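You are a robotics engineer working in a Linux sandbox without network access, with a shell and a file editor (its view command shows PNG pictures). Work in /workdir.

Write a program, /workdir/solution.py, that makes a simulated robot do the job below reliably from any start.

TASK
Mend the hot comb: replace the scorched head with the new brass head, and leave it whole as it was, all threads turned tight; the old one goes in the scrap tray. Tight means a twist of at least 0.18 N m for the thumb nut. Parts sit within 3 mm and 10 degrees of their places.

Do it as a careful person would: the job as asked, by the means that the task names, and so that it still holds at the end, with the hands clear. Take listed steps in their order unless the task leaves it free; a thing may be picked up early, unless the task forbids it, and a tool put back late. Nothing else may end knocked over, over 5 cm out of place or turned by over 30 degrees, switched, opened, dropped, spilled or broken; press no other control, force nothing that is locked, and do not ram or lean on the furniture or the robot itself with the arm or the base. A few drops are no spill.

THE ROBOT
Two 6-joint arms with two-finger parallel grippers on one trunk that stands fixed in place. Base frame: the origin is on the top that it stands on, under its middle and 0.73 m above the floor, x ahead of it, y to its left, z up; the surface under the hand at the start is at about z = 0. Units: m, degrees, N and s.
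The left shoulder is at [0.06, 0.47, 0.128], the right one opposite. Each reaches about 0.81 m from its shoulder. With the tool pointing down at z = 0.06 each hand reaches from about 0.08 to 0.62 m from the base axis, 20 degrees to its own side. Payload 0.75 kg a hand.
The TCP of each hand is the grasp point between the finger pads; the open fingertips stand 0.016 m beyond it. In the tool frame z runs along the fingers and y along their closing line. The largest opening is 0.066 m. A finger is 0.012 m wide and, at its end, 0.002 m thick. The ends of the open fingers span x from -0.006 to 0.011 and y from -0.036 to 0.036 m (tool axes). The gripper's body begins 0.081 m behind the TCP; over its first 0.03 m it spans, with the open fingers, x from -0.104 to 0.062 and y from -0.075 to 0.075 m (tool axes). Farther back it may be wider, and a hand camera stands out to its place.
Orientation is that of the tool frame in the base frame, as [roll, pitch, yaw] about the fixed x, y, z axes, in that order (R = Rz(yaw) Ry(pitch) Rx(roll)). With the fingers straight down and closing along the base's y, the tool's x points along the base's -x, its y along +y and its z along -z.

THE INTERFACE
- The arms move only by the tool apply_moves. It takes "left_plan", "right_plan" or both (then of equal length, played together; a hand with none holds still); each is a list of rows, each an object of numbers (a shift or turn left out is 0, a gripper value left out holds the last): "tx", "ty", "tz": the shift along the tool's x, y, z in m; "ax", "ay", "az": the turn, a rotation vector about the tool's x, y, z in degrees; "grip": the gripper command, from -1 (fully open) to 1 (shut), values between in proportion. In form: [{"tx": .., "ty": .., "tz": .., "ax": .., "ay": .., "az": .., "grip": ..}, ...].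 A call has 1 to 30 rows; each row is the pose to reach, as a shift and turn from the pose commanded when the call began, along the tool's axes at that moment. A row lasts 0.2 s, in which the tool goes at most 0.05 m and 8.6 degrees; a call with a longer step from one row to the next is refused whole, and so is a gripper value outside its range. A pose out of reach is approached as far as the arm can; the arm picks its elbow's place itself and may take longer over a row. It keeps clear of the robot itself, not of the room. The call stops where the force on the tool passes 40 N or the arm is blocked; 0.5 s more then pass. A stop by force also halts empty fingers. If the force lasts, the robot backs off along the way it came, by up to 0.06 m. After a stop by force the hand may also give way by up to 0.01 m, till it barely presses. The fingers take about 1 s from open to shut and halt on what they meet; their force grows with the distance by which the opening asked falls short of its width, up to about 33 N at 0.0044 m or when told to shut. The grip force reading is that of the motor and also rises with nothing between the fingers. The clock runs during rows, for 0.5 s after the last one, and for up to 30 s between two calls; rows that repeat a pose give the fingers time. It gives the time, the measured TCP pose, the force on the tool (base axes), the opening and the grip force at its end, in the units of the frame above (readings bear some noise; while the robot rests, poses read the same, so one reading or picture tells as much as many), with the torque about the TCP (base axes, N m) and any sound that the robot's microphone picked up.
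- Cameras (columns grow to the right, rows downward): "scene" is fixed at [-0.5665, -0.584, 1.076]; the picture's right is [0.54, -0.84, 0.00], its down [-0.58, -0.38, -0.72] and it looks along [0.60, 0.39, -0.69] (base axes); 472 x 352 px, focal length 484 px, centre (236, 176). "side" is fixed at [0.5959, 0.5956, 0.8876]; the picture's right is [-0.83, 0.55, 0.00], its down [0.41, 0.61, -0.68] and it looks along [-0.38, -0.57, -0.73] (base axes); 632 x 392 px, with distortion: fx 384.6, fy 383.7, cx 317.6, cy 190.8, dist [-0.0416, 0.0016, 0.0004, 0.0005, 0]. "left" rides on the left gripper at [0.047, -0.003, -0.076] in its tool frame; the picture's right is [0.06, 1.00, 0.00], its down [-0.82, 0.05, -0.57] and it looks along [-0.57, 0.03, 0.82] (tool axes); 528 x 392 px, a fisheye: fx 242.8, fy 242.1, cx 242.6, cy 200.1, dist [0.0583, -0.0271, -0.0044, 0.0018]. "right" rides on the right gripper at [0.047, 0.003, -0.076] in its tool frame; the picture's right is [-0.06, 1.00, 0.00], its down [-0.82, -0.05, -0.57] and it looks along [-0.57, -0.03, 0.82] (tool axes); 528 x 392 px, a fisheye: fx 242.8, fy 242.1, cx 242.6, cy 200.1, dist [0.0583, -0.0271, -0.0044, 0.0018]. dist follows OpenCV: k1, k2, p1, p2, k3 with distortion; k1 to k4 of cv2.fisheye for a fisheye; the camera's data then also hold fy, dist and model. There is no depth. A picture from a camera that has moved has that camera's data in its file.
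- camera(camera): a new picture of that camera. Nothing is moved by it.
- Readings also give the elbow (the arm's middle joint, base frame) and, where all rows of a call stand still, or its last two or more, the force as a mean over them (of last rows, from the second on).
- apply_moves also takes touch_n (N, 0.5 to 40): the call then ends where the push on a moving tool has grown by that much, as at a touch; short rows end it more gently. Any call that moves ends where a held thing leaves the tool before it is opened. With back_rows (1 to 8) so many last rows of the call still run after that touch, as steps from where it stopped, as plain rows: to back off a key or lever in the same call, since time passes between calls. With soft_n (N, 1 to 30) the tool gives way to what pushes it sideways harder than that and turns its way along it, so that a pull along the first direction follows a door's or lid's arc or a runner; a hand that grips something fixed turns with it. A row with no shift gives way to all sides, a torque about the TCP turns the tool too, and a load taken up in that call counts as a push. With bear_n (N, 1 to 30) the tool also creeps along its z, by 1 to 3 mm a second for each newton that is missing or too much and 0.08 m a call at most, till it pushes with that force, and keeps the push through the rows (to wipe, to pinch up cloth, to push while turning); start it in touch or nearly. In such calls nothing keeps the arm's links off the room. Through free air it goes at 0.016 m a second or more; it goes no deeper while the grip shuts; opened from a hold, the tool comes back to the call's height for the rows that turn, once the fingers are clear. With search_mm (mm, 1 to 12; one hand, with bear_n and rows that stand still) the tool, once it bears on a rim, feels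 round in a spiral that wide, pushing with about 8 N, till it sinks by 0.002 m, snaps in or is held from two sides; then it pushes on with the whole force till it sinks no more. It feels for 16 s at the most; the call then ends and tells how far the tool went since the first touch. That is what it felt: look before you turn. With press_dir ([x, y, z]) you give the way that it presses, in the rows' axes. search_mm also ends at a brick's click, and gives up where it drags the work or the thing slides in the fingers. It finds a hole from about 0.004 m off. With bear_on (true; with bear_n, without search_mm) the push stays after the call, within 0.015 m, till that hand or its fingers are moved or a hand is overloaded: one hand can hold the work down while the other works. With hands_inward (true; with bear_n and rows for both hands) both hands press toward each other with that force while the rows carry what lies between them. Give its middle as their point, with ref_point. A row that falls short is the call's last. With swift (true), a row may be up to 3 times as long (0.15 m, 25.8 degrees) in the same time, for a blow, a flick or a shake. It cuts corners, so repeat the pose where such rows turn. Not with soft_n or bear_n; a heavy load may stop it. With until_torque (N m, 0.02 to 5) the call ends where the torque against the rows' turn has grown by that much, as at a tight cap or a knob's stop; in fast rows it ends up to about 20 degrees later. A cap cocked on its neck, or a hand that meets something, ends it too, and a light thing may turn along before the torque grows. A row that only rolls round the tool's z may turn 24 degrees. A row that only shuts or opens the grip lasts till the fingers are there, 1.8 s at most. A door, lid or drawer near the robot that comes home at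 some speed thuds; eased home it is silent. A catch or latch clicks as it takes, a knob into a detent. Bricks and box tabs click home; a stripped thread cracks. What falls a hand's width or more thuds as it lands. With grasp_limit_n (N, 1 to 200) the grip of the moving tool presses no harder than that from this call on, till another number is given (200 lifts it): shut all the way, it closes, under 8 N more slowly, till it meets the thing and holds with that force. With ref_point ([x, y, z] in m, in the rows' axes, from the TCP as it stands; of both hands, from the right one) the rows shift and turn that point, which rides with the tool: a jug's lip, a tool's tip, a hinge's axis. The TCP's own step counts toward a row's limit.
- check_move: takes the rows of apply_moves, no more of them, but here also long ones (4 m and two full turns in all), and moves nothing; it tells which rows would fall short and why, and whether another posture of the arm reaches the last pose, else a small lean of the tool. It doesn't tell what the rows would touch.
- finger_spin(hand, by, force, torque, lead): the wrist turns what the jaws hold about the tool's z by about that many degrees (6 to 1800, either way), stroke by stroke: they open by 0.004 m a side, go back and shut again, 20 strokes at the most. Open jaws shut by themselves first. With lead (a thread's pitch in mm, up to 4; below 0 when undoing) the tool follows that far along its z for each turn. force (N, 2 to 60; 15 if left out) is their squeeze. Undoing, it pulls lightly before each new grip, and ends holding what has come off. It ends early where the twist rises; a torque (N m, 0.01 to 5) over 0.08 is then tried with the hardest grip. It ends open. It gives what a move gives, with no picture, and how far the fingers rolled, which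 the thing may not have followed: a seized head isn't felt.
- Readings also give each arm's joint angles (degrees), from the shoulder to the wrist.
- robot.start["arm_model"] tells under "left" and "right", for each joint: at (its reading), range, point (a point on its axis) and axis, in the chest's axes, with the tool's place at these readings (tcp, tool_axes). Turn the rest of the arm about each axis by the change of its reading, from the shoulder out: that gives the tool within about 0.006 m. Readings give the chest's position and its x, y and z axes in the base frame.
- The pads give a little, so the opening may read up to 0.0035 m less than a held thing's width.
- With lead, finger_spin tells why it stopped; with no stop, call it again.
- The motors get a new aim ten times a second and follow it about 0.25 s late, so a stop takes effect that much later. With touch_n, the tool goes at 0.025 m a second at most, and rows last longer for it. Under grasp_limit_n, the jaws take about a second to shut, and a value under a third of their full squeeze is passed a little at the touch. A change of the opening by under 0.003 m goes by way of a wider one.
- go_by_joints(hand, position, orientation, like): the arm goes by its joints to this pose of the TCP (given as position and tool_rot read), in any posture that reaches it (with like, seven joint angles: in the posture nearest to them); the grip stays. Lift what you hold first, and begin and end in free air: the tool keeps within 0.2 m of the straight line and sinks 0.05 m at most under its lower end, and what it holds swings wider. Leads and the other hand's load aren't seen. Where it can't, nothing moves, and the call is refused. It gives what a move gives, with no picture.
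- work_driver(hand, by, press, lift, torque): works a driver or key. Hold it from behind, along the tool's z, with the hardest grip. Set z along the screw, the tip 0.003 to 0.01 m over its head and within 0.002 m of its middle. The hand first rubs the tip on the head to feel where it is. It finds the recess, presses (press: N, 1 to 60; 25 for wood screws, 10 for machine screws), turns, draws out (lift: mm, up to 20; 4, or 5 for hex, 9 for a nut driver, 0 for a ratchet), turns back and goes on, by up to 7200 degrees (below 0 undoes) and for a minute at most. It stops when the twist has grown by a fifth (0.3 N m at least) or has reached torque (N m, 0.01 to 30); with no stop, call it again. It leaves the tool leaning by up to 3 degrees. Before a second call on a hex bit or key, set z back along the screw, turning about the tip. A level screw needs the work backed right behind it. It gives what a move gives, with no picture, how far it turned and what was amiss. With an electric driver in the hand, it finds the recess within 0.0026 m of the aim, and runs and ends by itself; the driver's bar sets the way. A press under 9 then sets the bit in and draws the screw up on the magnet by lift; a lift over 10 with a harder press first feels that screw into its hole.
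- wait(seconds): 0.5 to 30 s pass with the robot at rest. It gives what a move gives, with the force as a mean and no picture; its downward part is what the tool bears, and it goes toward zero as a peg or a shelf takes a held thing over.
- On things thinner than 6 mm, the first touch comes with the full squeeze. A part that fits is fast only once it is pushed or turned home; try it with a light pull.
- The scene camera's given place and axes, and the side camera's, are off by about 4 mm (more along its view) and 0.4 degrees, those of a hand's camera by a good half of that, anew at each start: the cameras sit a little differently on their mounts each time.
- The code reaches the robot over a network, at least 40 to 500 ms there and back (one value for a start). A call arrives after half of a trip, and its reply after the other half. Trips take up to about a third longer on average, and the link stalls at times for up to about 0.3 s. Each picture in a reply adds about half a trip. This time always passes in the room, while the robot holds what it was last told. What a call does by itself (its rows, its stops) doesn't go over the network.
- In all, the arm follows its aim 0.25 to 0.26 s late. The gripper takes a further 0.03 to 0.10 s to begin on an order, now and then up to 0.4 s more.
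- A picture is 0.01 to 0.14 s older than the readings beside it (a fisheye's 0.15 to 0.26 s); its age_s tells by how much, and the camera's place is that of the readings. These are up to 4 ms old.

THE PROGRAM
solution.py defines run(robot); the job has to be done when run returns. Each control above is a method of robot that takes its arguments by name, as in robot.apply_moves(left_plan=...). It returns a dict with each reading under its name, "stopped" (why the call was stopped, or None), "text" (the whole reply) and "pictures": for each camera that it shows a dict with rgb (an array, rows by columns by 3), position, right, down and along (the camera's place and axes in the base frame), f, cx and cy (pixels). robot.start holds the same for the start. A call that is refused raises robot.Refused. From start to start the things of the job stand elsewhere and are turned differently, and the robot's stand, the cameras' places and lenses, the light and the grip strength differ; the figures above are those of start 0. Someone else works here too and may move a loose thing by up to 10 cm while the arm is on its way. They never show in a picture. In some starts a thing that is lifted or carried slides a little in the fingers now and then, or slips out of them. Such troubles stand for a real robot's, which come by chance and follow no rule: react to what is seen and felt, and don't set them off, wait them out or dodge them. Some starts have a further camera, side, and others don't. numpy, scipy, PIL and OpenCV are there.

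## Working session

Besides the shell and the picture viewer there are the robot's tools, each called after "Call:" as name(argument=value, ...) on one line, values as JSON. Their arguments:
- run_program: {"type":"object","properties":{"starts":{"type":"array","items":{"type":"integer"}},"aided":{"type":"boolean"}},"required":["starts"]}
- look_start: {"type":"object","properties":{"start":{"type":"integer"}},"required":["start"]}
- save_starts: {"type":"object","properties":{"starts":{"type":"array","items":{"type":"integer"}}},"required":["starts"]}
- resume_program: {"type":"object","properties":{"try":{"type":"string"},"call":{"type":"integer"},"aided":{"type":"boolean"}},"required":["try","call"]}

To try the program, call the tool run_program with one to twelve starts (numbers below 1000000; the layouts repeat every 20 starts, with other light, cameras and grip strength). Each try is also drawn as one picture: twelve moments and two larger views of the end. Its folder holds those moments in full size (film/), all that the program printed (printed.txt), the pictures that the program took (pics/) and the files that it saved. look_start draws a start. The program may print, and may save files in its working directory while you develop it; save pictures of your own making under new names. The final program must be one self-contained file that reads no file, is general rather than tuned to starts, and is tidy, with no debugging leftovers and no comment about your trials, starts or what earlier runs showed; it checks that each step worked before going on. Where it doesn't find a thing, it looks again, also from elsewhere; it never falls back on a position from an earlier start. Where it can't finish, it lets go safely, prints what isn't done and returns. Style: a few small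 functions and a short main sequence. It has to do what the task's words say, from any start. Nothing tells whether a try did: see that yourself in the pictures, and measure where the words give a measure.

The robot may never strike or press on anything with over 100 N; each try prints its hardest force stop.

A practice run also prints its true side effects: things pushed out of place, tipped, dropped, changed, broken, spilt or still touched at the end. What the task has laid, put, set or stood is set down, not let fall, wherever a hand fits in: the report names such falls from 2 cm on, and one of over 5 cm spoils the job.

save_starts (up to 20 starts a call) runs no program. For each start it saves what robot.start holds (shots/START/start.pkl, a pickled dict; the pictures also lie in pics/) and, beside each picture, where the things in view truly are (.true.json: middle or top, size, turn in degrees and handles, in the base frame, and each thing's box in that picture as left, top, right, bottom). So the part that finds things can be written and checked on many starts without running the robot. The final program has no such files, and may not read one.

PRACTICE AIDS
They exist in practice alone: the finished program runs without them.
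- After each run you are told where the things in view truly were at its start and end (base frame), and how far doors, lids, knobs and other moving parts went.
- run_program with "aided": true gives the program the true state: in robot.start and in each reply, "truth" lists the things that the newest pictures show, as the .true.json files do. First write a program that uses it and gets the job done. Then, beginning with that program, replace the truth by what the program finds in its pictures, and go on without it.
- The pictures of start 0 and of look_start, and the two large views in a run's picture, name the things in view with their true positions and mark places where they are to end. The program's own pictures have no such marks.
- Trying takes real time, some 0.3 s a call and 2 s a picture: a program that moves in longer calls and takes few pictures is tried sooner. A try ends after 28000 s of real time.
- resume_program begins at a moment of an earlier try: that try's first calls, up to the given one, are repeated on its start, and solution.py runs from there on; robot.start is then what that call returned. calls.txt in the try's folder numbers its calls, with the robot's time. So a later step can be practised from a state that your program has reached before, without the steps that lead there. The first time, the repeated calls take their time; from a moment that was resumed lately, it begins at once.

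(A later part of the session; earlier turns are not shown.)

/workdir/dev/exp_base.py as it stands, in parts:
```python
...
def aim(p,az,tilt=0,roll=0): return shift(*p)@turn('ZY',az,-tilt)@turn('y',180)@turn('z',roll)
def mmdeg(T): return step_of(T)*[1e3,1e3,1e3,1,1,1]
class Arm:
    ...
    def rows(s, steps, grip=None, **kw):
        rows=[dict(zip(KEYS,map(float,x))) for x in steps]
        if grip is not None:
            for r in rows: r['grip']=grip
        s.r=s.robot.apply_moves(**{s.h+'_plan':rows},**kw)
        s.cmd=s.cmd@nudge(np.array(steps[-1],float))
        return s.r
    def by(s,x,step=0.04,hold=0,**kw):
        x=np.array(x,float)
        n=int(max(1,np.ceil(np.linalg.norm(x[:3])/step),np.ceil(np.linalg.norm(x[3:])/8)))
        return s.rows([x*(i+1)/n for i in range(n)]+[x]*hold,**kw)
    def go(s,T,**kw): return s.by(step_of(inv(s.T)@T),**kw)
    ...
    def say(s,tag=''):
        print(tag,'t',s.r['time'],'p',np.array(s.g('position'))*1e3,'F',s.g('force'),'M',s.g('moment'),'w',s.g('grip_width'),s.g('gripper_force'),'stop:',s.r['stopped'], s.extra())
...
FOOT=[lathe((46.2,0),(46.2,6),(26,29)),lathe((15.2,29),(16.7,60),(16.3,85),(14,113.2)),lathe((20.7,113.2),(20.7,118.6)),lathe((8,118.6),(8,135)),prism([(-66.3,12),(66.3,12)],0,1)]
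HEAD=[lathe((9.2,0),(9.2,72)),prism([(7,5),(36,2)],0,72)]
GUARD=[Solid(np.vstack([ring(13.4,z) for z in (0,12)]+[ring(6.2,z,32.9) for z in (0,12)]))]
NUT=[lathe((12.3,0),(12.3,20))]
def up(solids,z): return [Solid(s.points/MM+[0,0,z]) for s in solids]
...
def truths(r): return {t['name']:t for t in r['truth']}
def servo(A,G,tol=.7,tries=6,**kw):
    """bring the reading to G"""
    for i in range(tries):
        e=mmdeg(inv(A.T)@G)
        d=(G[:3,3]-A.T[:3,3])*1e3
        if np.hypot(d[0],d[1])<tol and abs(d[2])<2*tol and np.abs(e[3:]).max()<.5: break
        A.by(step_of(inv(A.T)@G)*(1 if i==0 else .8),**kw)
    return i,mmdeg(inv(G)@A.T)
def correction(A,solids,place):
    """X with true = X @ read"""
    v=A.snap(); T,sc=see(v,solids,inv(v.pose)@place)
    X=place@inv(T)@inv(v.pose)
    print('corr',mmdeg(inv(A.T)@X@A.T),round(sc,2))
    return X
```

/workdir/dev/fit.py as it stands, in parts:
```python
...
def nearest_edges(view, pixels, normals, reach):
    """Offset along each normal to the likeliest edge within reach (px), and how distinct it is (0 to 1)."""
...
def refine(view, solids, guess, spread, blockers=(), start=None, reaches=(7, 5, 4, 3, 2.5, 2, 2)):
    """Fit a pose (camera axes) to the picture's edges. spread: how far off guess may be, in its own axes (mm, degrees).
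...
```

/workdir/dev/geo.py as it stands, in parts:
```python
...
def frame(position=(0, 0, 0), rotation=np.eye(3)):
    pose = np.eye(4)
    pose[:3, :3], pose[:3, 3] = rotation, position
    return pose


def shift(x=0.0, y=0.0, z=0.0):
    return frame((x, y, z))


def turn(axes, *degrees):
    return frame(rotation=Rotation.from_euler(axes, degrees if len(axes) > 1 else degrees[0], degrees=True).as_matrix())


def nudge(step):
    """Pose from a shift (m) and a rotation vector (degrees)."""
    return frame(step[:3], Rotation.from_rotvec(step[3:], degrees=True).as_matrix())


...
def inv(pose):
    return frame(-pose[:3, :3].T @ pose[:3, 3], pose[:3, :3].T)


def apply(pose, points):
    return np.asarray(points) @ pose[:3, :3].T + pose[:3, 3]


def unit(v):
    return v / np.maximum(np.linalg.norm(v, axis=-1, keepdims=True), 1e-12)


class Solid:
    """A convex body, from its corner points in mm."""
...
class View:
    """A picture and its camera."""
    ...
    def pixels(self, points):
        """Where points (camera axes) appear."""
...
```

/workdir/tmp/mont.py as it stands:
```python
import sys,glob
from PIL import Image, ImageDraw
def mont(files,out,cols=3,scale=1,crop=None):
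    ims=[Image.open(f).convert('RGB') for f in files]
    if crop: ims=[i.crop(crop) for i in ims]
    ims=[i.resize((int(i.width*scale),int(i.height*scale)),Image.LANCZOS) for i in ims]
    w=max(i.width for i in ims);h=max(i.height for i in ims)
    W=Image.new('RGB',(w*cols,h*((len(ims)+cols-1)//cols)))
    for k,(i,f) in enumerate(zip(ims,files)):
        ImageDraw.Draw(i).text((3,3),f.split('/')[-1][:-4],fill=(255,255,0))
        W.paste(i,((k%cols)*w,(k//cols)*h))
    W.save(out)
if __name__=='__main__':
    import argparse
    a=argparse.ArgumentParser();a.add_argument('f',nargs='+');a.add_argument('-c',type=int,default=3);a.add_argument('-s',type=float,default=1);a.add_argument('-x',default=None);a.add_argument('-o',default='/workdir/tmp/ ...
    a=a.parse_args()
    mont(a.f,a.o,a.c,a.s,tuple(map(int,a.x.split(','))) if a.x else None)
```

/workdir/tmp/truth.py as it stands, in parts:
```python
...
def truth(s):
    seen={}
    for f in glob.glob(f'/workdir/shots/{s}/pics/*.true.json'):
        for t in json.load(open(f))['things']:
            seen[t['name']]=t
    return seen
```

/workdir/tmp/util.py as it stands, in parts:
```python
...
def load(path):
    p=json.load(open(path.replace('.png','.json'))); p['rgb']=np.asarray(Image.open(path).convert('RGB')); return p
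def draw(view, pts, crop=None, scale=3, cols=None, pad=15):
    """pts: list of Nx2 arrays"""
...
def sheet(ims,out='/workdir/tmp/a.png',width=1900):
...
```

View /workdir/tmp/a.png

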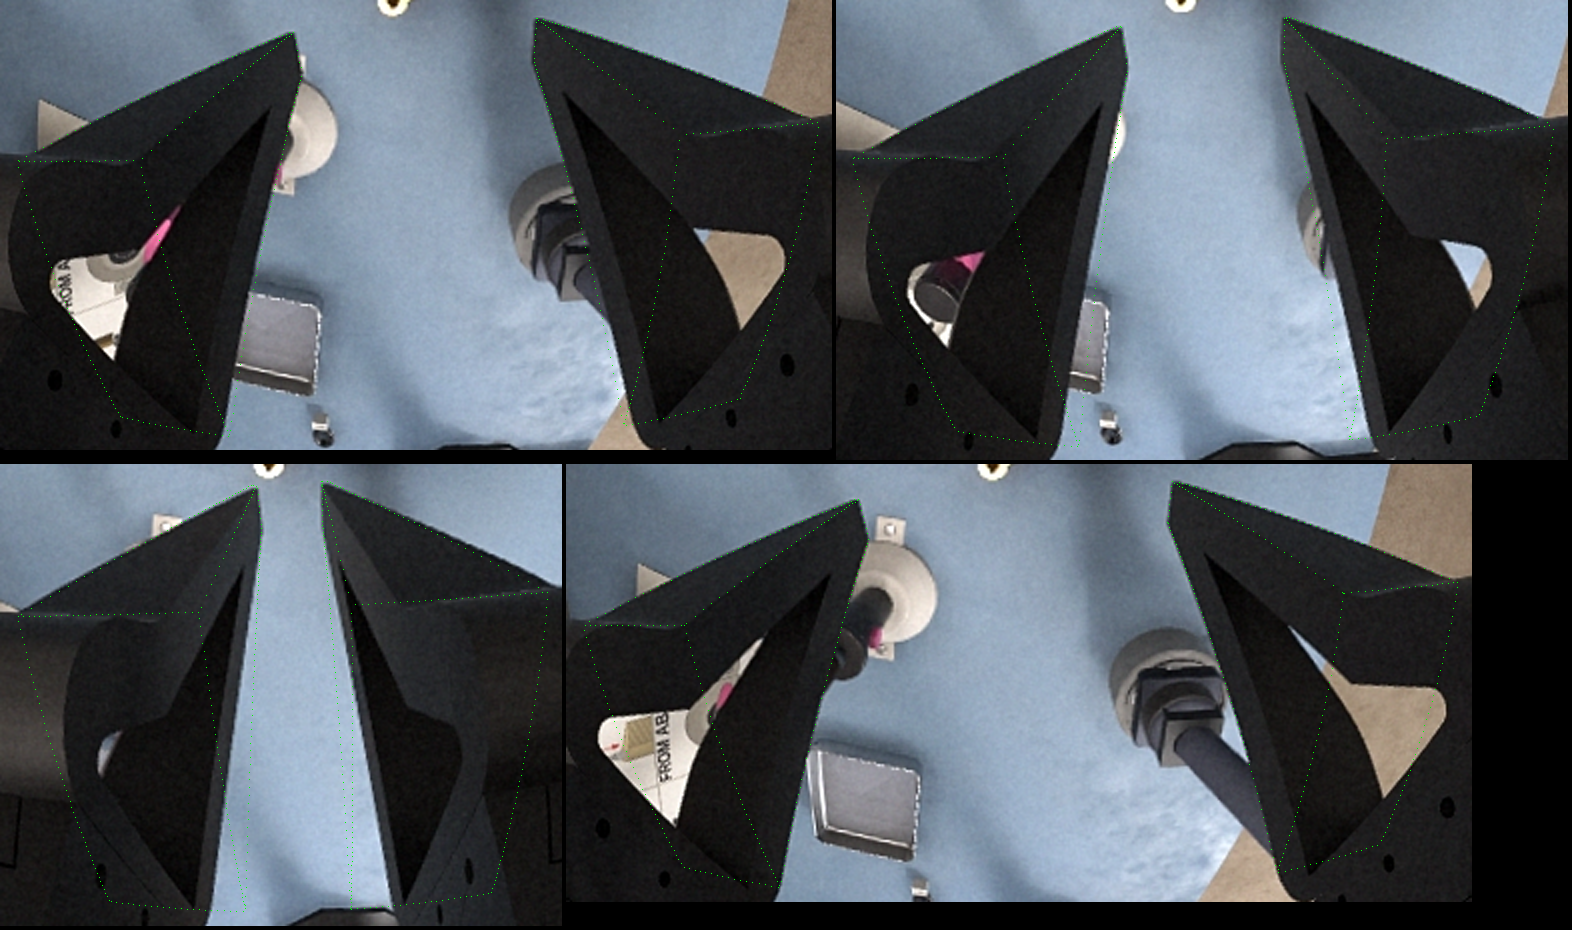

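```bash
cd /workdir/tmp; cat > t5.py <<'E'
from shape import *
from scipy.optimize import least_squares
data=[]
for e in pickle.load(open('/workdir/runs/004_start7/log.pkl','rb')):
    if e['tag']=='fing': data.append((e['pic'],e['r'],'right'))
for s in range(20):
    d=pickle.load(open(f'/workdir/shots/{s}/start.pkl','rb'))
    for h in ('left','right'): data.append((d['pictures'][h],d,h))
views=[View(p) for p,r,h in data]; W=[r[h+'_grip_width']*500 for p,r,h in data]
tool=[frame(r[h+'_position'],Rotation.from_euler('xyz',r[h+'_tool_rot'],degrees=True).as_matrix()) for p,r,h in data]
given=[inv(t)@v.pose for t,v in zip(tool,views)]
# chain: outer front corner, tip front, tip back, base back
def chain(q,w):
    xo,yo,xa,za,xb,zb,xc,yc,y0=q
    return np.array([(xo,yo+w,-40),(xa,y0+1+w,za),(xa,y0+w,za),(xb,y0+w,zb),(xc,yc+w,-52)])*MM
def pts(q,w):
    c=chain(q,w); out=[]
    for a,b,n in ((0,1,40),(2,3,8),(3,4,50)):
        t=np.linspace(.08,.92,n)[:,None]; out.append(c[a]+(c[b]-c[a])*t)
    return [o*[1,s,1] for s in (1,-1) for o in out]
q=np.array([20,17,6,15,-3.9,15,-20,5,0.])
grp=[0]*6+list(range(1,41)); X=np.zeros((41,6)); SP=np.array([1.5*MM,1.5*MM,1.5*MM,.12,.12,.12])
def proj(q,x,k):
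    T=inv(given[k]@nudge(x*SP)); return [views[k].pixels(apply(T,p)) for p in pts(q,W[k])]
for reach in (14,10,6,4,3,2):
    obs=[]
    for k,v in enumerate(views):
        P=proj(q,X[grp[k]],k); N=np.vstack([unit(np.gradient(p,axis=0))[:,::-1]*[1,-1] for p in P]); P=np.vstack(P)
        off,dis=F.nearest_edges(v,P,N,reach); obs.append((P+N*off[:,None],N,dis*(3 if k<6 else 1)*(W[k]>1)))
    def res(z):
        q=z[:9];X=z[9:].reshape(-1,6)
        r=[np.arctan(np.sum((np.vstack(proj(q,X[grp[k]],k))-o[0])*o[1],1)/(reach/3))*(reach/3)*o[2]*.7 for k,o in enumerate(obs)]
        return np.r_[np.concatenate(r),X.ravel(),X[1:].mean(0)*30]
    n=len(obs[0][0]); import scipy.sparse as sp
    S=sp.lil_matrix((n*len(obs)+41*6+6,9+41*6)); S[:n*len(obs),:9]=1
    for k in range(len(obs)): S[k*n:(k+1)*n,9+6*grp[k]:15+6*grp[k]]=1
    for i in range(41*6): S[n*len(obs)+i,9+i]=1
    S[-6:,9:]=1
    z=np.r_[q,X.ravel()]
    for it in range(2):
        r0=res(z); J=np.zeros((len(r0),len(z)))
        for i in range(9):
            d=z.copy(); d[i]+=1e-4; J[:,i]=(res(d)-r0)/1e-4
        for j in range(6):
            d=z.copy(); d[9+j::6]+=1e-4; dr=(res(d)-r0)/1e-4
            for k in range(len(obs)): J[k*n:(k+1)*n,9+6*grp[k]+j]=dr[k*n:(k+1)*n]
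            for g in range(41):
                J[n*len(obs)+6*g+j,9+6*g+j]=1; J[-6+j,9+6*g+j]=30/40*(g>0)
        z=z-np.linalg.lstsq(J,r0,rcond=None)[0]
    q=z[:9];X=z[9:].reshape(-1,6); print(reach,q.round(2),np.std(r0).round(3))
m=np.array([(given[k]@nudge(X[grp[k]]*SP))[:3,3]*1e3 for k in range(6,46)]); g=np.array([given[k][:3,3]*1e3 for k in range(6,46)])
print('true mean/std L',m[::2].mean(0),m[::2].std(0),'R',m[1::2].mean(0),m[1::2].std(0),'diff std',(m-g).std(0), (X[:,3:]*.12).std(0)); print((m-g)[1::2].round(1).T)
sheet([draw(views[k],[np.vstack(proj(q,X[grp[k]],k))],scale=2) for k in (1,3,5,6)])
E
python3 t5.py
```

```text
14 [ 22.29  11.86   7.77  15.92  -2.5   14.23 -25.72   6.56   0.13] 1.825
10 [ 21.36  17.51   8.16  15.45  -1.96  15.19 -26.13   6.71   0.04] 0.833
6 [ 19.98  22.98   8.33  15.39  -1.81  15.42 -26.2    6.77   0.01] 0.459
4 [ 19.28  25.49   8.38  15.43  -1.77  15.49 -26.23   6.8   -0.  ] 0.319
3 [ 19.25  25.63   8.4   15.48  -1.76  15.51 -26.23   6.81  -0.01] 0.287
2 [ 19.22  25.72   8.4   15.48  -1.75  15.49 -26.24   6.81  -0.01] 0.259
true mean/std L [ 46.4459  -2.6551 -75.5092] [1.3619 1.3753 1.9922] R [ 47.0202   2.7739 -75.7461] [1.8922 1.3353 1.4892] diff std [1.6337 1.2165 1.7595] [0.0339 0.0636 0.0847]
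[[-0.8  0.8  0.8  2.4 -0.1  0.4  0.1  1.6  0.8  3.  -3.7  0.8  1.   3.9 -1.7  1.1 -1.8 -0.4  1.5 -0.3]
 [-0.5 -0.5  0.5  0.2 -1.6  1.  -1.7  1.3 -2.6  0.   0.3 -1.1  1.2  0.2  0.3 -1.2  0.2  0.7 -0.5 -0.7]
 [ 0.7 -1.5  0.9  0.1 -1.4  0.5  0.2 -0.5  1.4 -0.6  3.5 -1.6 -2.4 -1.2 -0.7 -1.1 -0.  -1.   0.9  3.2]]
```

View /workdir/tmp/a.png

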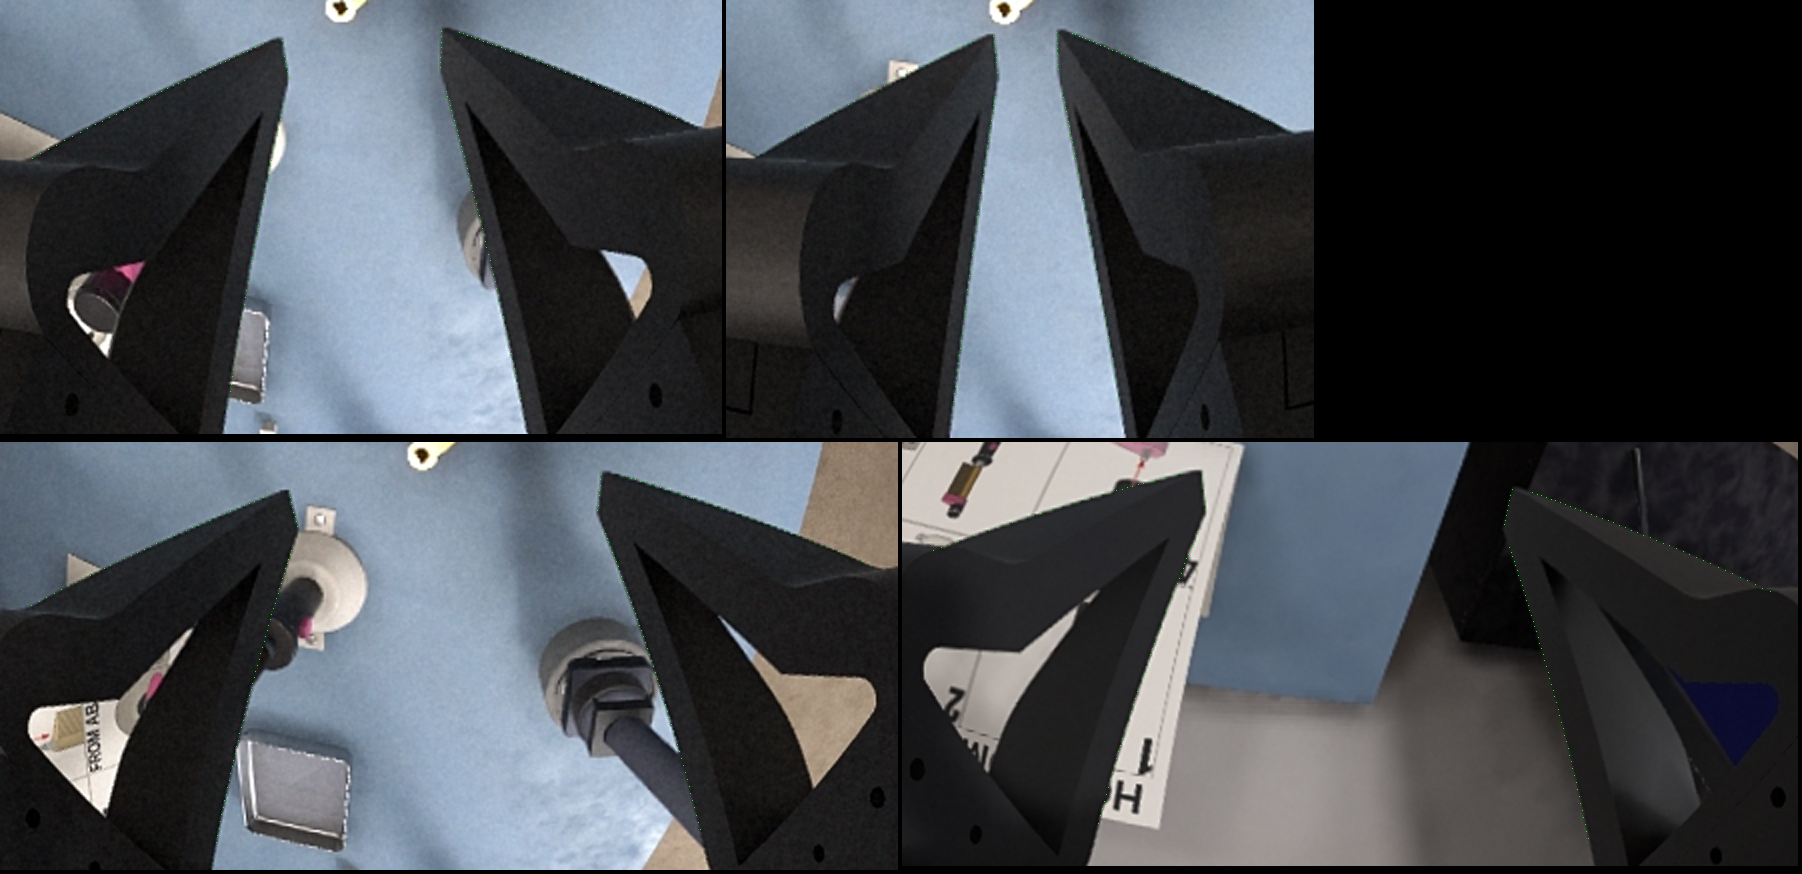

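```bash
cd /workdir
cat >> dev/exp_base.py <<'E'
def fingers(w):
    a=np.array([(8.4,0,15.5),(-1.75,0,15.5),(8.4,1,15.5),(-1.75,1,15.5),(-26.2,6.8,-52),(19.2,25.7,-40),(19.2,5.6,-40),(-26.2,28,-52)])+[0,w*500,0]
    return [Solid(a),Solid(a*[1,-1,1])]
def roots(w):
    a=np.array([(x,y+w*500,z) for x in (-35,22) for y in (4,40) for z in (-38,-75)])
    return [Solid(a),Solid(a*[1,-1,1])]
def calibrate(A):
    v=View(A.robot.camera(camera=A.h)['pictures'][A.h]); w=A.g('grip_width'); T0=inv(v.pose)@A.T
    T,sc=F.refine(v,fingers(w),T0,(2,2,2,.1,.1,.1),[(roots(w),T0)],reaches=(12,9,6,4,3,2,2))
    A.mount=inv(T); print('mount',mmdeg(inv(T)@T0),sc)
_snap=Arm.snap
def snap(s,tag=None):
    v=_snap(s,tag)
    if hasattr(s,'mount'): v.pose=s.T@s.mount; s.log[-1]['mount']=s.mount
    return v
Arm.snap=snap
def grip(w): return float(np.clip(1-w/.033,-1,1))
def stroke(A,deg,rise=0,**kw):
    n=int(np.ceil(abs(deg)/24))
    A.rows([np.zeros(6)],grip=1); A.rows([[0,0,0,0,0,deg*(i+1)/n] for i in range(n)],**kw)
E
cat > solution.py <<'E'
import sys; sys.path.insert(0,'/workdir/dev')
from exp_base import *
def run(robot):
    c=np.array([.246,-.085,.229]); comb=shift(c[0],c[1])@turn('z',-100)
    A=Arm(robot,'right')
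    A.by([0,0,0,0,0,170]); print(A.g('joint angles'))
    calibrate(A)
    M=FOOT+up(HEAD,135)+up(GUARD,207)+up(NUT,224)
    A.go(aim(c+[0,0,.04],0));X=correction(A,M,comb)
    A.rows([np.zeros(6)],grip=grip(.036))
    print(servo(A,inv(X)@aim(c+[0,0,.012],0))); A.snap(); A.say(); print(A.g('joint angles'))
    for i in range(8):
        stroke(A,-120); A.say('turned')
        z0=A.T[2,3]
        A.by([0,0,-.012,0,0,0],step=.002,touch_n=6); A.say('pull'); print('rose',(A.T[2,3]-z0)*1e3)
        A.snap(); print(truths(A.log[-1]).get('thumb nut'))
        if not A.r['stopped']: break
        A.rows([np.zeros(6)],grip=grip(.036))
        A.rows([[0,0,0,0,0,24*(i+1)] for i in range(5)])
        print(servo(A,inv(X)@aim(c+[0,0,.012],0)))
    A.by([0,0,-.02,0,0,0]);A.snap(); print(truths(A.log[-1]).get('thumb nut'))
    pickle.dump(A.log,open('log.pkl','wb'))
E
```

```text
(no output)
```

Call:
resume_program(try="runs/004_start7", call=34, aided=true)

```text
start 7: the program ran to its end; ended at 392 s after 64 calls; force stops 0; side effects: hc nut is still touched; picture: runs/005_start7/film.png
truly, at the start (base frame, m): brass head middle [0.132, -0.204, 0.036], turned -149.0 degrees; heat guard middle [0.244, -0.098, 0.213], turned -100.0 degrees; thumb nut middle [0.246, -0.085, 0.229], turned -100.0 degrees; scorched head middle [0.244, -0.098, 0.171], turned -100.0 degrees; scrap top [0.301, 0.159, 0.004], turned -100.0 degrees; black hair swatch middle [0.262, 0.339, 0.009], turned 176.0 degrees; peg block middle [0.212, -0.272, 0.017], turned -100.0 degrees; scrap tray middle [0.301, 0.159, 0.013], turned -100.0 degrees
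truly, at the end (base frame, m): brass head middle [0.132, -0.204, 0.036], turned -149.0 degrees; heat guard middle [0.244, -0.098, 0.213], turned -101.0 degrees; thumb nut middle [0.246, -0.085, 0.265], turned 141.0 degrees; scorched head middle [0.244, -0.099, 0.171], turned -100.0 degrees; scrap top [0.301, 0.159, 0.004], turned -100.0 degrees; peg block middle [0.212, -0.272, 0.017], turned -100.0 degrees; black hair swatch middle [0.262, 0.339, 0.009], turned 176.0 degrees; scrap tray middle [0.301, 0.159, 0.013], turned -100.0 degrees; leaflet middle [0.514, 0.115, 0.133], turned -112.0 degrees
ool changed by as much as was asked; the commanded pose now lies on the row's line, as far along as the tool got ["stopped in row 3 (right hand): the force on the tool changed by as much as was asked; the commanded pose now lies on the row's line, as far along as the tool got"]
rose 0.0
{'name': 'thumb nut', 'centre': [0.246, -0.085, 0.235], 'size': [0.027, 0.027, 0.02], 'yaw': 143.0, 'tilt': 0, 'foot_top_z': [0.225, 0.245]}
(5, array([-0.46,  0.19,  0.53, -0.15, -0.2 ,  0.06]))
turned t 364.8 p [244.6 -83.9 242.8] F [4.1, 8.1, 7.9] M [-0.29, 0.36, -0.04] w 0.0255 31.2 stop: None []
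pull t 366.5 p [244.6 -83.9 242.7] F [3.4, 6.4, 5.2] M [-0.17, 0.2, -0.04] w 0.0255 30.8 stop: stopped in row 4 (right hand): the force on the tool changed by as much as was asked; the commanded pose now lies on the row's line, as far along as the tool got ["stopped in row 4 (right hand): the force on the tool changed by as much as was asked; the commanded pose now lies on the row's line, as far along as the tool got"]
rose -0.09999999999998899
{'name': 'thumb nut', 'centre': [0.246, -0.085, 0.235], 'size': [0.027, 0.027, 0.02], 'yaw': -96.0, 'tilt': 0, 'foot_top_z': [0.225, 0.245]}
(0, array([ 0.32, -0.24,  0.42, -0.24,  0.01, -0.43]))
turned t 373.7 p [244.5 -84.6 242.9] F [0.1, -2.1, 0.2] M [0.14, -0.09, 0.01] w 0.0258 31.3 stop: None []
pull t 375.6 p [244.6 -85.2 247.2] F [0.9, 0.6, 2.7] M [-0.12, 0.11, 0.02] w 0.0258 31.0 stop: stopped in row 4 (right hand): the force on the tool changed by as much as was asked; the commanded pose now lies on the row's line, as far along as the tool got ["stopped in row 4 (right hand): the force on the tool changed by as much as was asked; the commanded pose now lies on the row's line, as far along as the tool got"]
rose 4.299999999999998
{'name': 'thumb nut', 'centre': [0.246, -0.085, 0.239], 'size': [0.027, 0.027, 0.02], 'yaw': 24.0, 'tilt': 1, 'foot_top_z': [0.229, 0.25]}
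(4, array([-0.27, -0.28, -0.78,  0.05, -0.1 , -0.03]))
turned t 387.5 p [244.7 -83.7 243.5] F [-3.5, -7.2, 0.0] M [0.13, -0.09, 0.02] w 0.0241 30.9 stop: None []
pull t 389.6 p [244.8 -83.4 253.3] F [-4.1, -8.0, -5.1] M [0.12, -0.13, -0.05] w 0.0241 30.9 stop: None []
rose 9.800000000000031
{'name': 'thumb nut', 'centre': [0.246, -0.085, 0.245], 'size': [0.027, 0.027, 0.02], 'yaw': 141.0, 'tilt': 0, 'foot_top_z': [0.235, 0.255]}
{'name': 'thumb nut', 'centre': [0.246, -0.085, 0.265], 'size': [0.027, 0.027, 0.02], 'yaw': 141.0, 'tilt': 0, 'foot_top_z': [0.255, 0.275]}
```

```bash
cd /workdir; cut -c1-130 runs/005_start7/printed.txt | grep -v "^(" | head -24; python3 tmp/mont.py $(ls runs/005_start7/pics/*_right.png | tail -4) -c 4 -s 2.8 -x 170,20,340,240
```

```text
[63.7, 16.1, 0.0, 58.0, 1.2, 105.9, -5.6]
mount [ 0.62  0.23 -0.39  0.02  0.03  0.06] 0.7112201651968182
corr [-1.31 -0.51  2.12  1.68 -0.56 -2.33] 0.77
 t 317.1 p [244.  -84.1 243.8] F [3.8, 8.3, 3.3] M [-0.16, 0.06, 0.04] w 0.0361 0.0 stop: None []
[64.0, 12.7, 0.0, 70.4, 1.2, 95.3, 66.5]
turned t 321.3 p [245.1 -85.4 244.3] F [2.0, 2.3, -0.5] M [-0.22, 0.28, -0.06] w 0.0252 30.5 stop: None []
pull t 322.8 p [245.1 -85.4 244.3] F [-0.6, -2.7, -0.6] M [-0.07, 0.26, -0.01] w 0.0252 31.0 stop: stopped in row 3 (right hand): 
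rose 0.0
{'name': 'thumb nut', 'centre': [0.246, -0.085, 0.234], 'size': [0.027, 0.027, 0.02], 'yaw': -96.0, 'tilt': 0, 'foot_top_z': [0.22
turned t 334.7 p [245.1 -84.9 243.7] F [-0.2, -1.9, 3.5] M [-0.22, 0.15, -0.02] w 0.0258 30.9 stop: None []
pull t 336.2 p [245.1 -84.8 243.7] F [-0.4, -2.6, -2.0] M [0.15, 0.03, 0.05] w 0.0258 30.4 stop: stopped in row 3 (right hand): th
rose 0.0
{'name': 'thumb nut', 'centre': [0.246, -0.085, 0.234], 'size': [0.027, 0.027, 0.02], 'yaw': 24.0, 'tilt': 0, 'foot_top_z': [0.224
turned t 350.4 p [244.8 -84.3 240.7] F [1.8, 1.5, 0.1] M [-0.09, 0.23, -0.03] w 0.0241 30.9 stop: None []
pull t 352.0 p [244.8 -84.3 240.7] F [3.4, 6.3, 7.7] M [-0.36, 0.31, 0.01] w 0.0241 30.3 stop: stopped in row 3 (right hand): the 
rose 0.0
{'name': 'thumb nut', 'centre': [0.246, -0.085, 0.235], 'size': [0.027, 0.027, 0.02], 'yaw': 143.0, 'tilt': 0, 'foot_top_z': [0.22
turned t 364.8 p [244.6 -83.9 242.8] F [4.1, 8.1, 7.9] M [-0.29, 0.36, -0.04] w 0.0255 31.2 stop: None []
pull t 366.5 p [244.6 -83.9 242.7] F [3.4, 6.4, 5.2] M [-0.17, 0.2, -0.04] w 0.0255 30.8 stop: stopped in row 4 (right hand): the 
rose -0.09999999999998899
{'name': 'thumb nut', 'centre': [0.246, -0.085, 0.235], 'size': [0.027, 0.027, 0.02], 'yaw': -96.0, 'tilt': 0, 'foot_top_z': [0.22
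turned t 373.7 p [244.5 -84.6 242.9] F [0.1, -2.1, 0.2] M [0.14, -0.09, 0.01] w 0.0258 31.3 stop: None []
pull t 375.6 p [244.6 -85.2 247.2] F [0.9, 0.6, 2.7] M [-0.12, 0.11, 0.02] w 0.0258 31.0 stop: stopped in row 4 (right hand): the 
rose 4.299999999999998
```

View /workdir/tmp/a.png

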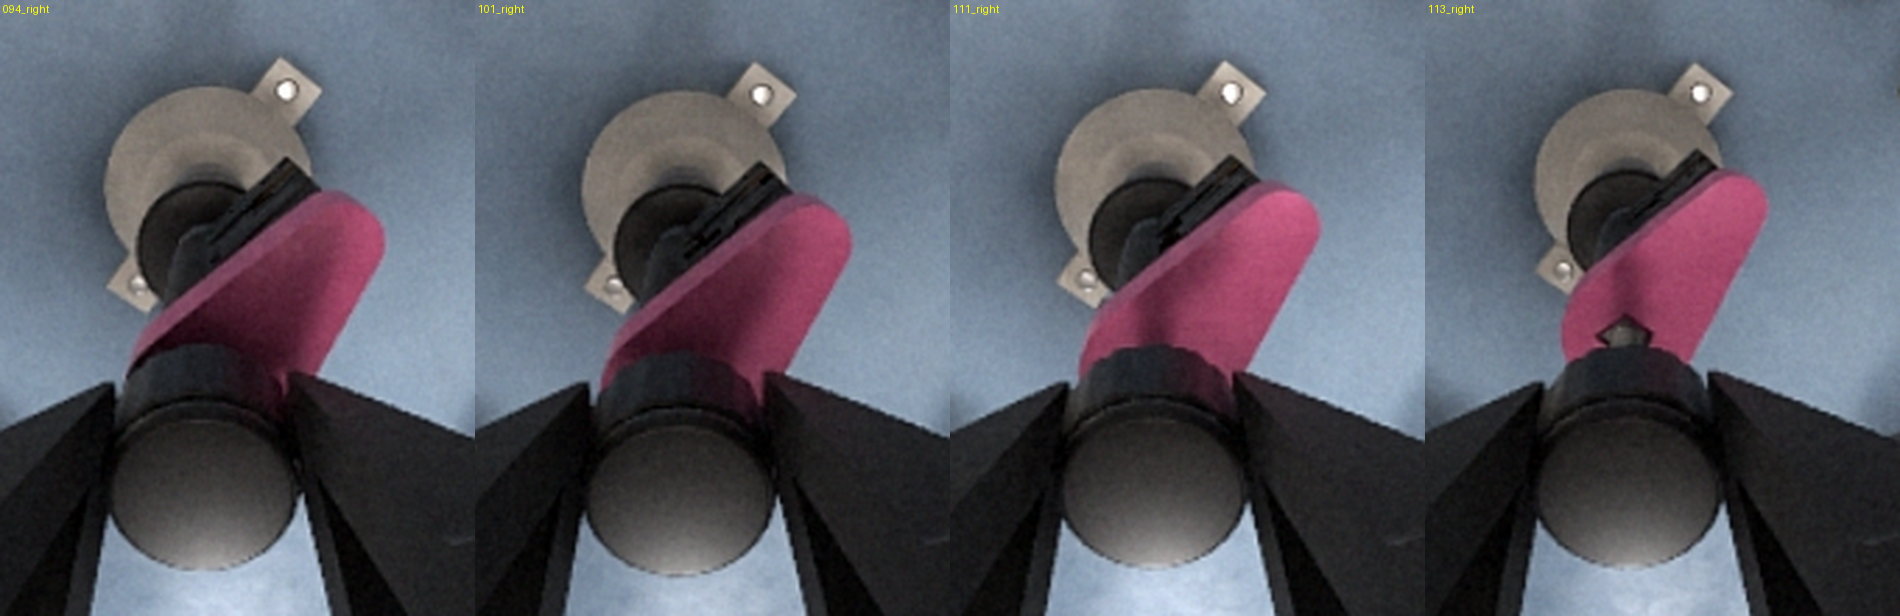

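```bash
cd /workdir; cat > solution.py <<'E'
import sys; sys.path.insert(0,'/workdir/dev')
from exp_base import *
Z6=np.zeros(6)
def run(robot):
    c=np.array([.246,-.085,0]); comb=shift(c[0],c[1])@turn('z',-100)
    A=Arm(robot,'right'); A.mount=pickle.load(open('/workdir/runs/005_start7/log.pkl','rb'))[-1]['mount']
    def tell(n):
        t=truths(A.log[-1]).get(n); print(n,t and (t['centre'],t['yaw'],t['tilt']))
    def vert(dz,**kw): A.go(shift(z=dz)@A.T,**kw)
    M=FOOT+up(HEAD,135)+up(GUARD,207)
    A.go(aim(c+[0,0,.29],80)); X=correction(A,M,comb)
    A.go(inv(X)@aim([.30,-.2,.29],50)); A.go(inv(X)@aim([.33,-.2,.04],50));A.snap('nutheld');tell('thumb nut')
    for i in range(16):
        A.by([0,0,.002,0,0,0]); print(i,np.array(A.g('position'))*1e3,A.g('force'))
    A.snap('nutheld');tell('thumb nut')
    A.rows([Z6],grip=grip(.045)); vert(.04); A.snap('nut'); tell('thumb nut'); vert(.24)
    A.go(aim(c+[0,0,.28],80)); X=correction(A,M,comb)
    A.go(inv(X)@aim(c+[0,0,.25],80)); X=correction(A,M,comb)
    print(servo(A,inv(X)@aim(c+[0,0,.221],80))); A.snap('guardon')
    A.rows([Z6],grip=1); A.say(); A.snap('guardon')
    for i in range(3): vert(.012,step=.004); A.say(); A.snap('guardheld'); tell('heat guard')
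    A.go(inv(X)@aim([.32,-.3,.29],50)); A.go(inv(X)@aim([.32,-.3,.04],50));A.snap('guardheld');tell('heat guard')
    vert(-.04,step=.004,touch_n=8); A.say(); A.snap('guardheld');tell('heat guard')
    A.rows([Z6],grip=grip(.045)); vert(.04); A.snap('guard'); tell('heat guard'); vert(.24)
    M=FOOT+up(HEAD,135)
    A.go(aim(c+[0,0,.28],80)); X=correction(A,M,comb)
    A.go(inv(X)@aim(c+[0,0,.24],80)); X=correction(A,M,comb)
    print(servo(A,inv(X)@aim(c+[0,0,.2],80))); A.snap('headon')
    A.rows([Z6],grip=1); A.say(); A.snap('headon')
    for i in range(4): A.go(inv(X)@aim(c+[0,0,.2+.028*(i+1)],80),step=.005); A.say(); A.snap('headheld'); tell('scorched head')
    pickle.dump(A.log,open('log.pkl','wb'))
E
```

```text
(no output)
```

Call:
resume_program(try="runs/005_start7", call=97, aided=true)

```text
start 7: the program ran to its end; ended at 476 s after 67 calls; force stops 0; side effects: hc worn is still touched; picture: runs/006_start7/film.png
truly, at the start (base frame, m): brass head middle [0.132, -0.204, 0.036], turned -149.0 degrees; heat guard middle [0.244, -0.098, 0.213], turned -100.0 degrees; thumb nut middle [0.246, -0.085, 0.229], turned -100.0 degrees; scorched head middle [0.244, -0.098, 0.171], turned -100.0 degrees; scrap top [0.301, 0.159, 0.004], turned -100.0 degrees; black hair swatch middle [0.262, 0.339, 0.009], turned 176.0 degrees; peg block middle [0.212, -0.272, 0.017], turned -100.0 degrees; scrap tray middle [0.301, 0.159, 0.013], turned -100.0 degrees
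truly, at the end (base frame, m): brass head middle [0.132, -0.204, 0.036], turned -149.0 degrees; heat guard middle [0.3, -0.309, 0.006], turned -130.0 degrees; thumb nut middle [0.323, -0.195, 0.01], turned 72.0 degrees; scorched head middle [0.245, -0.101, 0.283], turned -101.0 degrees; scrap top [0.301, 0.159, 0.004], turned -100.0 degrees; black hair swatch middle [0.262, 0.339, 0.009], turned 176.0 degrees; peg block middle [0.212, -0.272, 0.017], turned -100.0 degrees; scrap tray middle [0.301, 0.159, 0.013], turned -100.0 degrees; leaflet middle [0.514, 0.115, 0.133], turned -112.0 degrees
0.2, 3.8]
9 [ 321.3 -193.9   25.6] [0.4, 0.4, 3.6]
10 [ 321.5 -194.3   24. ] [1.6, 0.8, 2.8]
11 [ 321.2 -194.    21.8] [1.3, -0.5, 4.3]
12 [ 321.3 -194.1   19.4] [0.5, 0.9, 2.4]
13 [ 321.5 -193.9   17.8] [1.2, 0.1, 6.4]
14 [ 321.7 -193.7   17.7] [-0.3, -1.8, 11.8]
15 [ 321.8 -193.5   17.7] [-0.3, -0.4, 16.0]
thumb nut ([0.323, -0.195, 0.01], 72.0, 1)
thumb nut ([0.323, -0.195, 0.01], 72.0, 0)
corr [-0.03 -1.68  2.72  1.15  1.46 -2.65] 0.92
corr [ 0.57 -1.21  3.16  1.06  1.32 -2.7 ] 0.87
(2, array([ 0.4 , -0.09, -0.04, -0.04, -0.04,  0.16]))
 t 432.6 p [245.  -84.2 224.3] F [4.4, 8.5, 2.3] M [0.08, 0.01, 0.02] w 0.0252 30.6 stop: None []
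 t 434.8 p [244.1 -84.9 235.3] F [0.0, 0.5, -5.2] M [0.19, -0.01, -0.02] w 0.0252 31.0 stop: None []
heat guard ([0.243, -0.099, 0.224], -100.0, 0)
 t 437.2 p [243.7 -85.8 249.1] F [-1.6, -4.0, -4.3] M [0.2, -0.05, 0.01] w 0.0252 30.9 stop: None []
heat guard ([0.243, -0.099, 0.238], -100.0, 1)
 t 439.4 p [243.5 -86.8 265.8] F [-3.5, -6.2, -4.7] M [0.22, -0.03, -0.01] w 0.0252 31.6 stop: None []
heat guard ([0.243, -0.1, 0.255], -100.0, 1)
heat guard ([0.3, -0.309, 0.031], -130.0, 1)
 t 447.8 p [ 307.7 -297.9   16.9] F [0.3, 1.2, -0.4] M [0.1, -0.17, -0.03] w 0.0252 31.4 stop: stopped in row 8 (right hand): the force on the tool changed by as much as was asked; the commanded pose now lies on the row's line, as far along as the tool got ["stopped in row 8 (right hand): the force on the tool changed by as much as was asked; the commanded pose now lies on the row's line, as far along as the tool got"]
heat guard ([0.3, -0.31, 0.007], -130.0, 1)
heat guard ([0.3, -0.309, 0.006], -130.0, 0)
corr [-0.82 -1.4   2.56  1.21  1.33 -2.88] 0.73
corr [ 0.55 -1.43  3.68  1.18  1.49 -2.77] 0.7
(2, array([ 0.45, -0.12,  0.77, -0.03, -0.16,  0.09]))
 t 463.8 p [244.2 -83.7 203. ] F [2.6, 6.7, 0.1] M [-0.04, 0.03, -0.01] w 0.0176 31.3 stop: None []
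 t 466.6 p [244. -84. 228.] F [1.7, 5.4, -7.5] M [0.23, -0.11, -0.01] w 0.0176 30.8 stop: None []
scorched head ([0.243, -0.099, 0.196], -100.0, 0)
 t 469.6 p [243.5 -85.8 262.2] F [-1.7, -2.9, -14.6] M [0.38, -0.13, 0.07] w 0.0176 30.9 stop: None []
scorched head ([0.243, -0.099, 0.23], -100.0, 3)
 t 472.4 p [243.3 -88.1 293.7] F [-4.0, -8.1, -6.1] M [0.1, -0.13, 0.01] w 0.0176 30.9 stop: None []
scorched head ([0.242, -0.101, 0.262], -101.0, 3)
 t 474.9 p [246.3 -87.6 314.9] F [-5.0, -9.4, -7.8] M [0.15, -0.13, -0.02] w 0.0176 31.0 stop: None []
scorched head ([0.245, -0.101, 0.283], -101.0, 3)
```

```bash
cd /workdir; tail -3 runs/005_start7/calls.txt; ls runs
```

```text
96 390.1 s camera
97 391.4 s apply_moves
98 391.8 s camera
002_start7
003_start7
004_start7
005_start7
006_start7
```

```bash
cd /workdir; head -12 runs/006_start7/printed.txt | cut -c1-100; tail -2 runs/006_start7/calls.txt; python3 - <<'E'
import sys; sys.path.insert(0,'/workdir/tmp')
from util import *
L=pickle.load(open('/workdir/runs/006_start7/log.pkl','rb'))
ims=[]
for i,e in enumerate(L):
    if i in (1,3,5,6,8,10,11,13,15,17,19,20,21):
        im=cv2.resize(np.ascontiguousarray(e['pic']['rgb'][10:270,160:340]),None,fx=1.7,fy=1.7,interpolation=cv2.INTER_CUBIC); cv2.putText(im,f"{i} {e['tag']}",(2,14),0,.5,(255,255,0)); ims.append(im)
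sheet(ims)
E
```

```text
corr [ 0.16 -1.16  3.25  1.03  1.41 -2.69] 0.85
thumb nut ([0.322, -0.196, 0.039], 72.0, 1)
0 [ 321.3 -194.5   44.6] [-0.2, 0.5, 3.4]
1 [ 321.9 -193.8   41.8] [0.3, 0.3, 2.8]
2 [ 321.6 -194.    40.1] [1.1, 0.3, 3.3]
3 [ 321.4 -194.1   37.9] [0.6, 1.1, 3.2]
4 [ 321.1 -194.6   35.9] [0.5, 1.0, 3.4]
5 [ 321.4 -194.4   33.7] [0.5, 0.3, 2.6]
6 [ 321.6 -194.1   31.8] [0.2, 0.6, 3.4]
7 [ 321.2 -194.1   29.4] [0.3, -0.2, 2.5]
8 [ 321.6 -194.    27.5] [0.6, -0.2, 3.8]
9 [ 321.3 -193.9   25.6] [0.4, 0.4, 3.6]
163 474.9 s apply_moves
164 475.4 s camera
```

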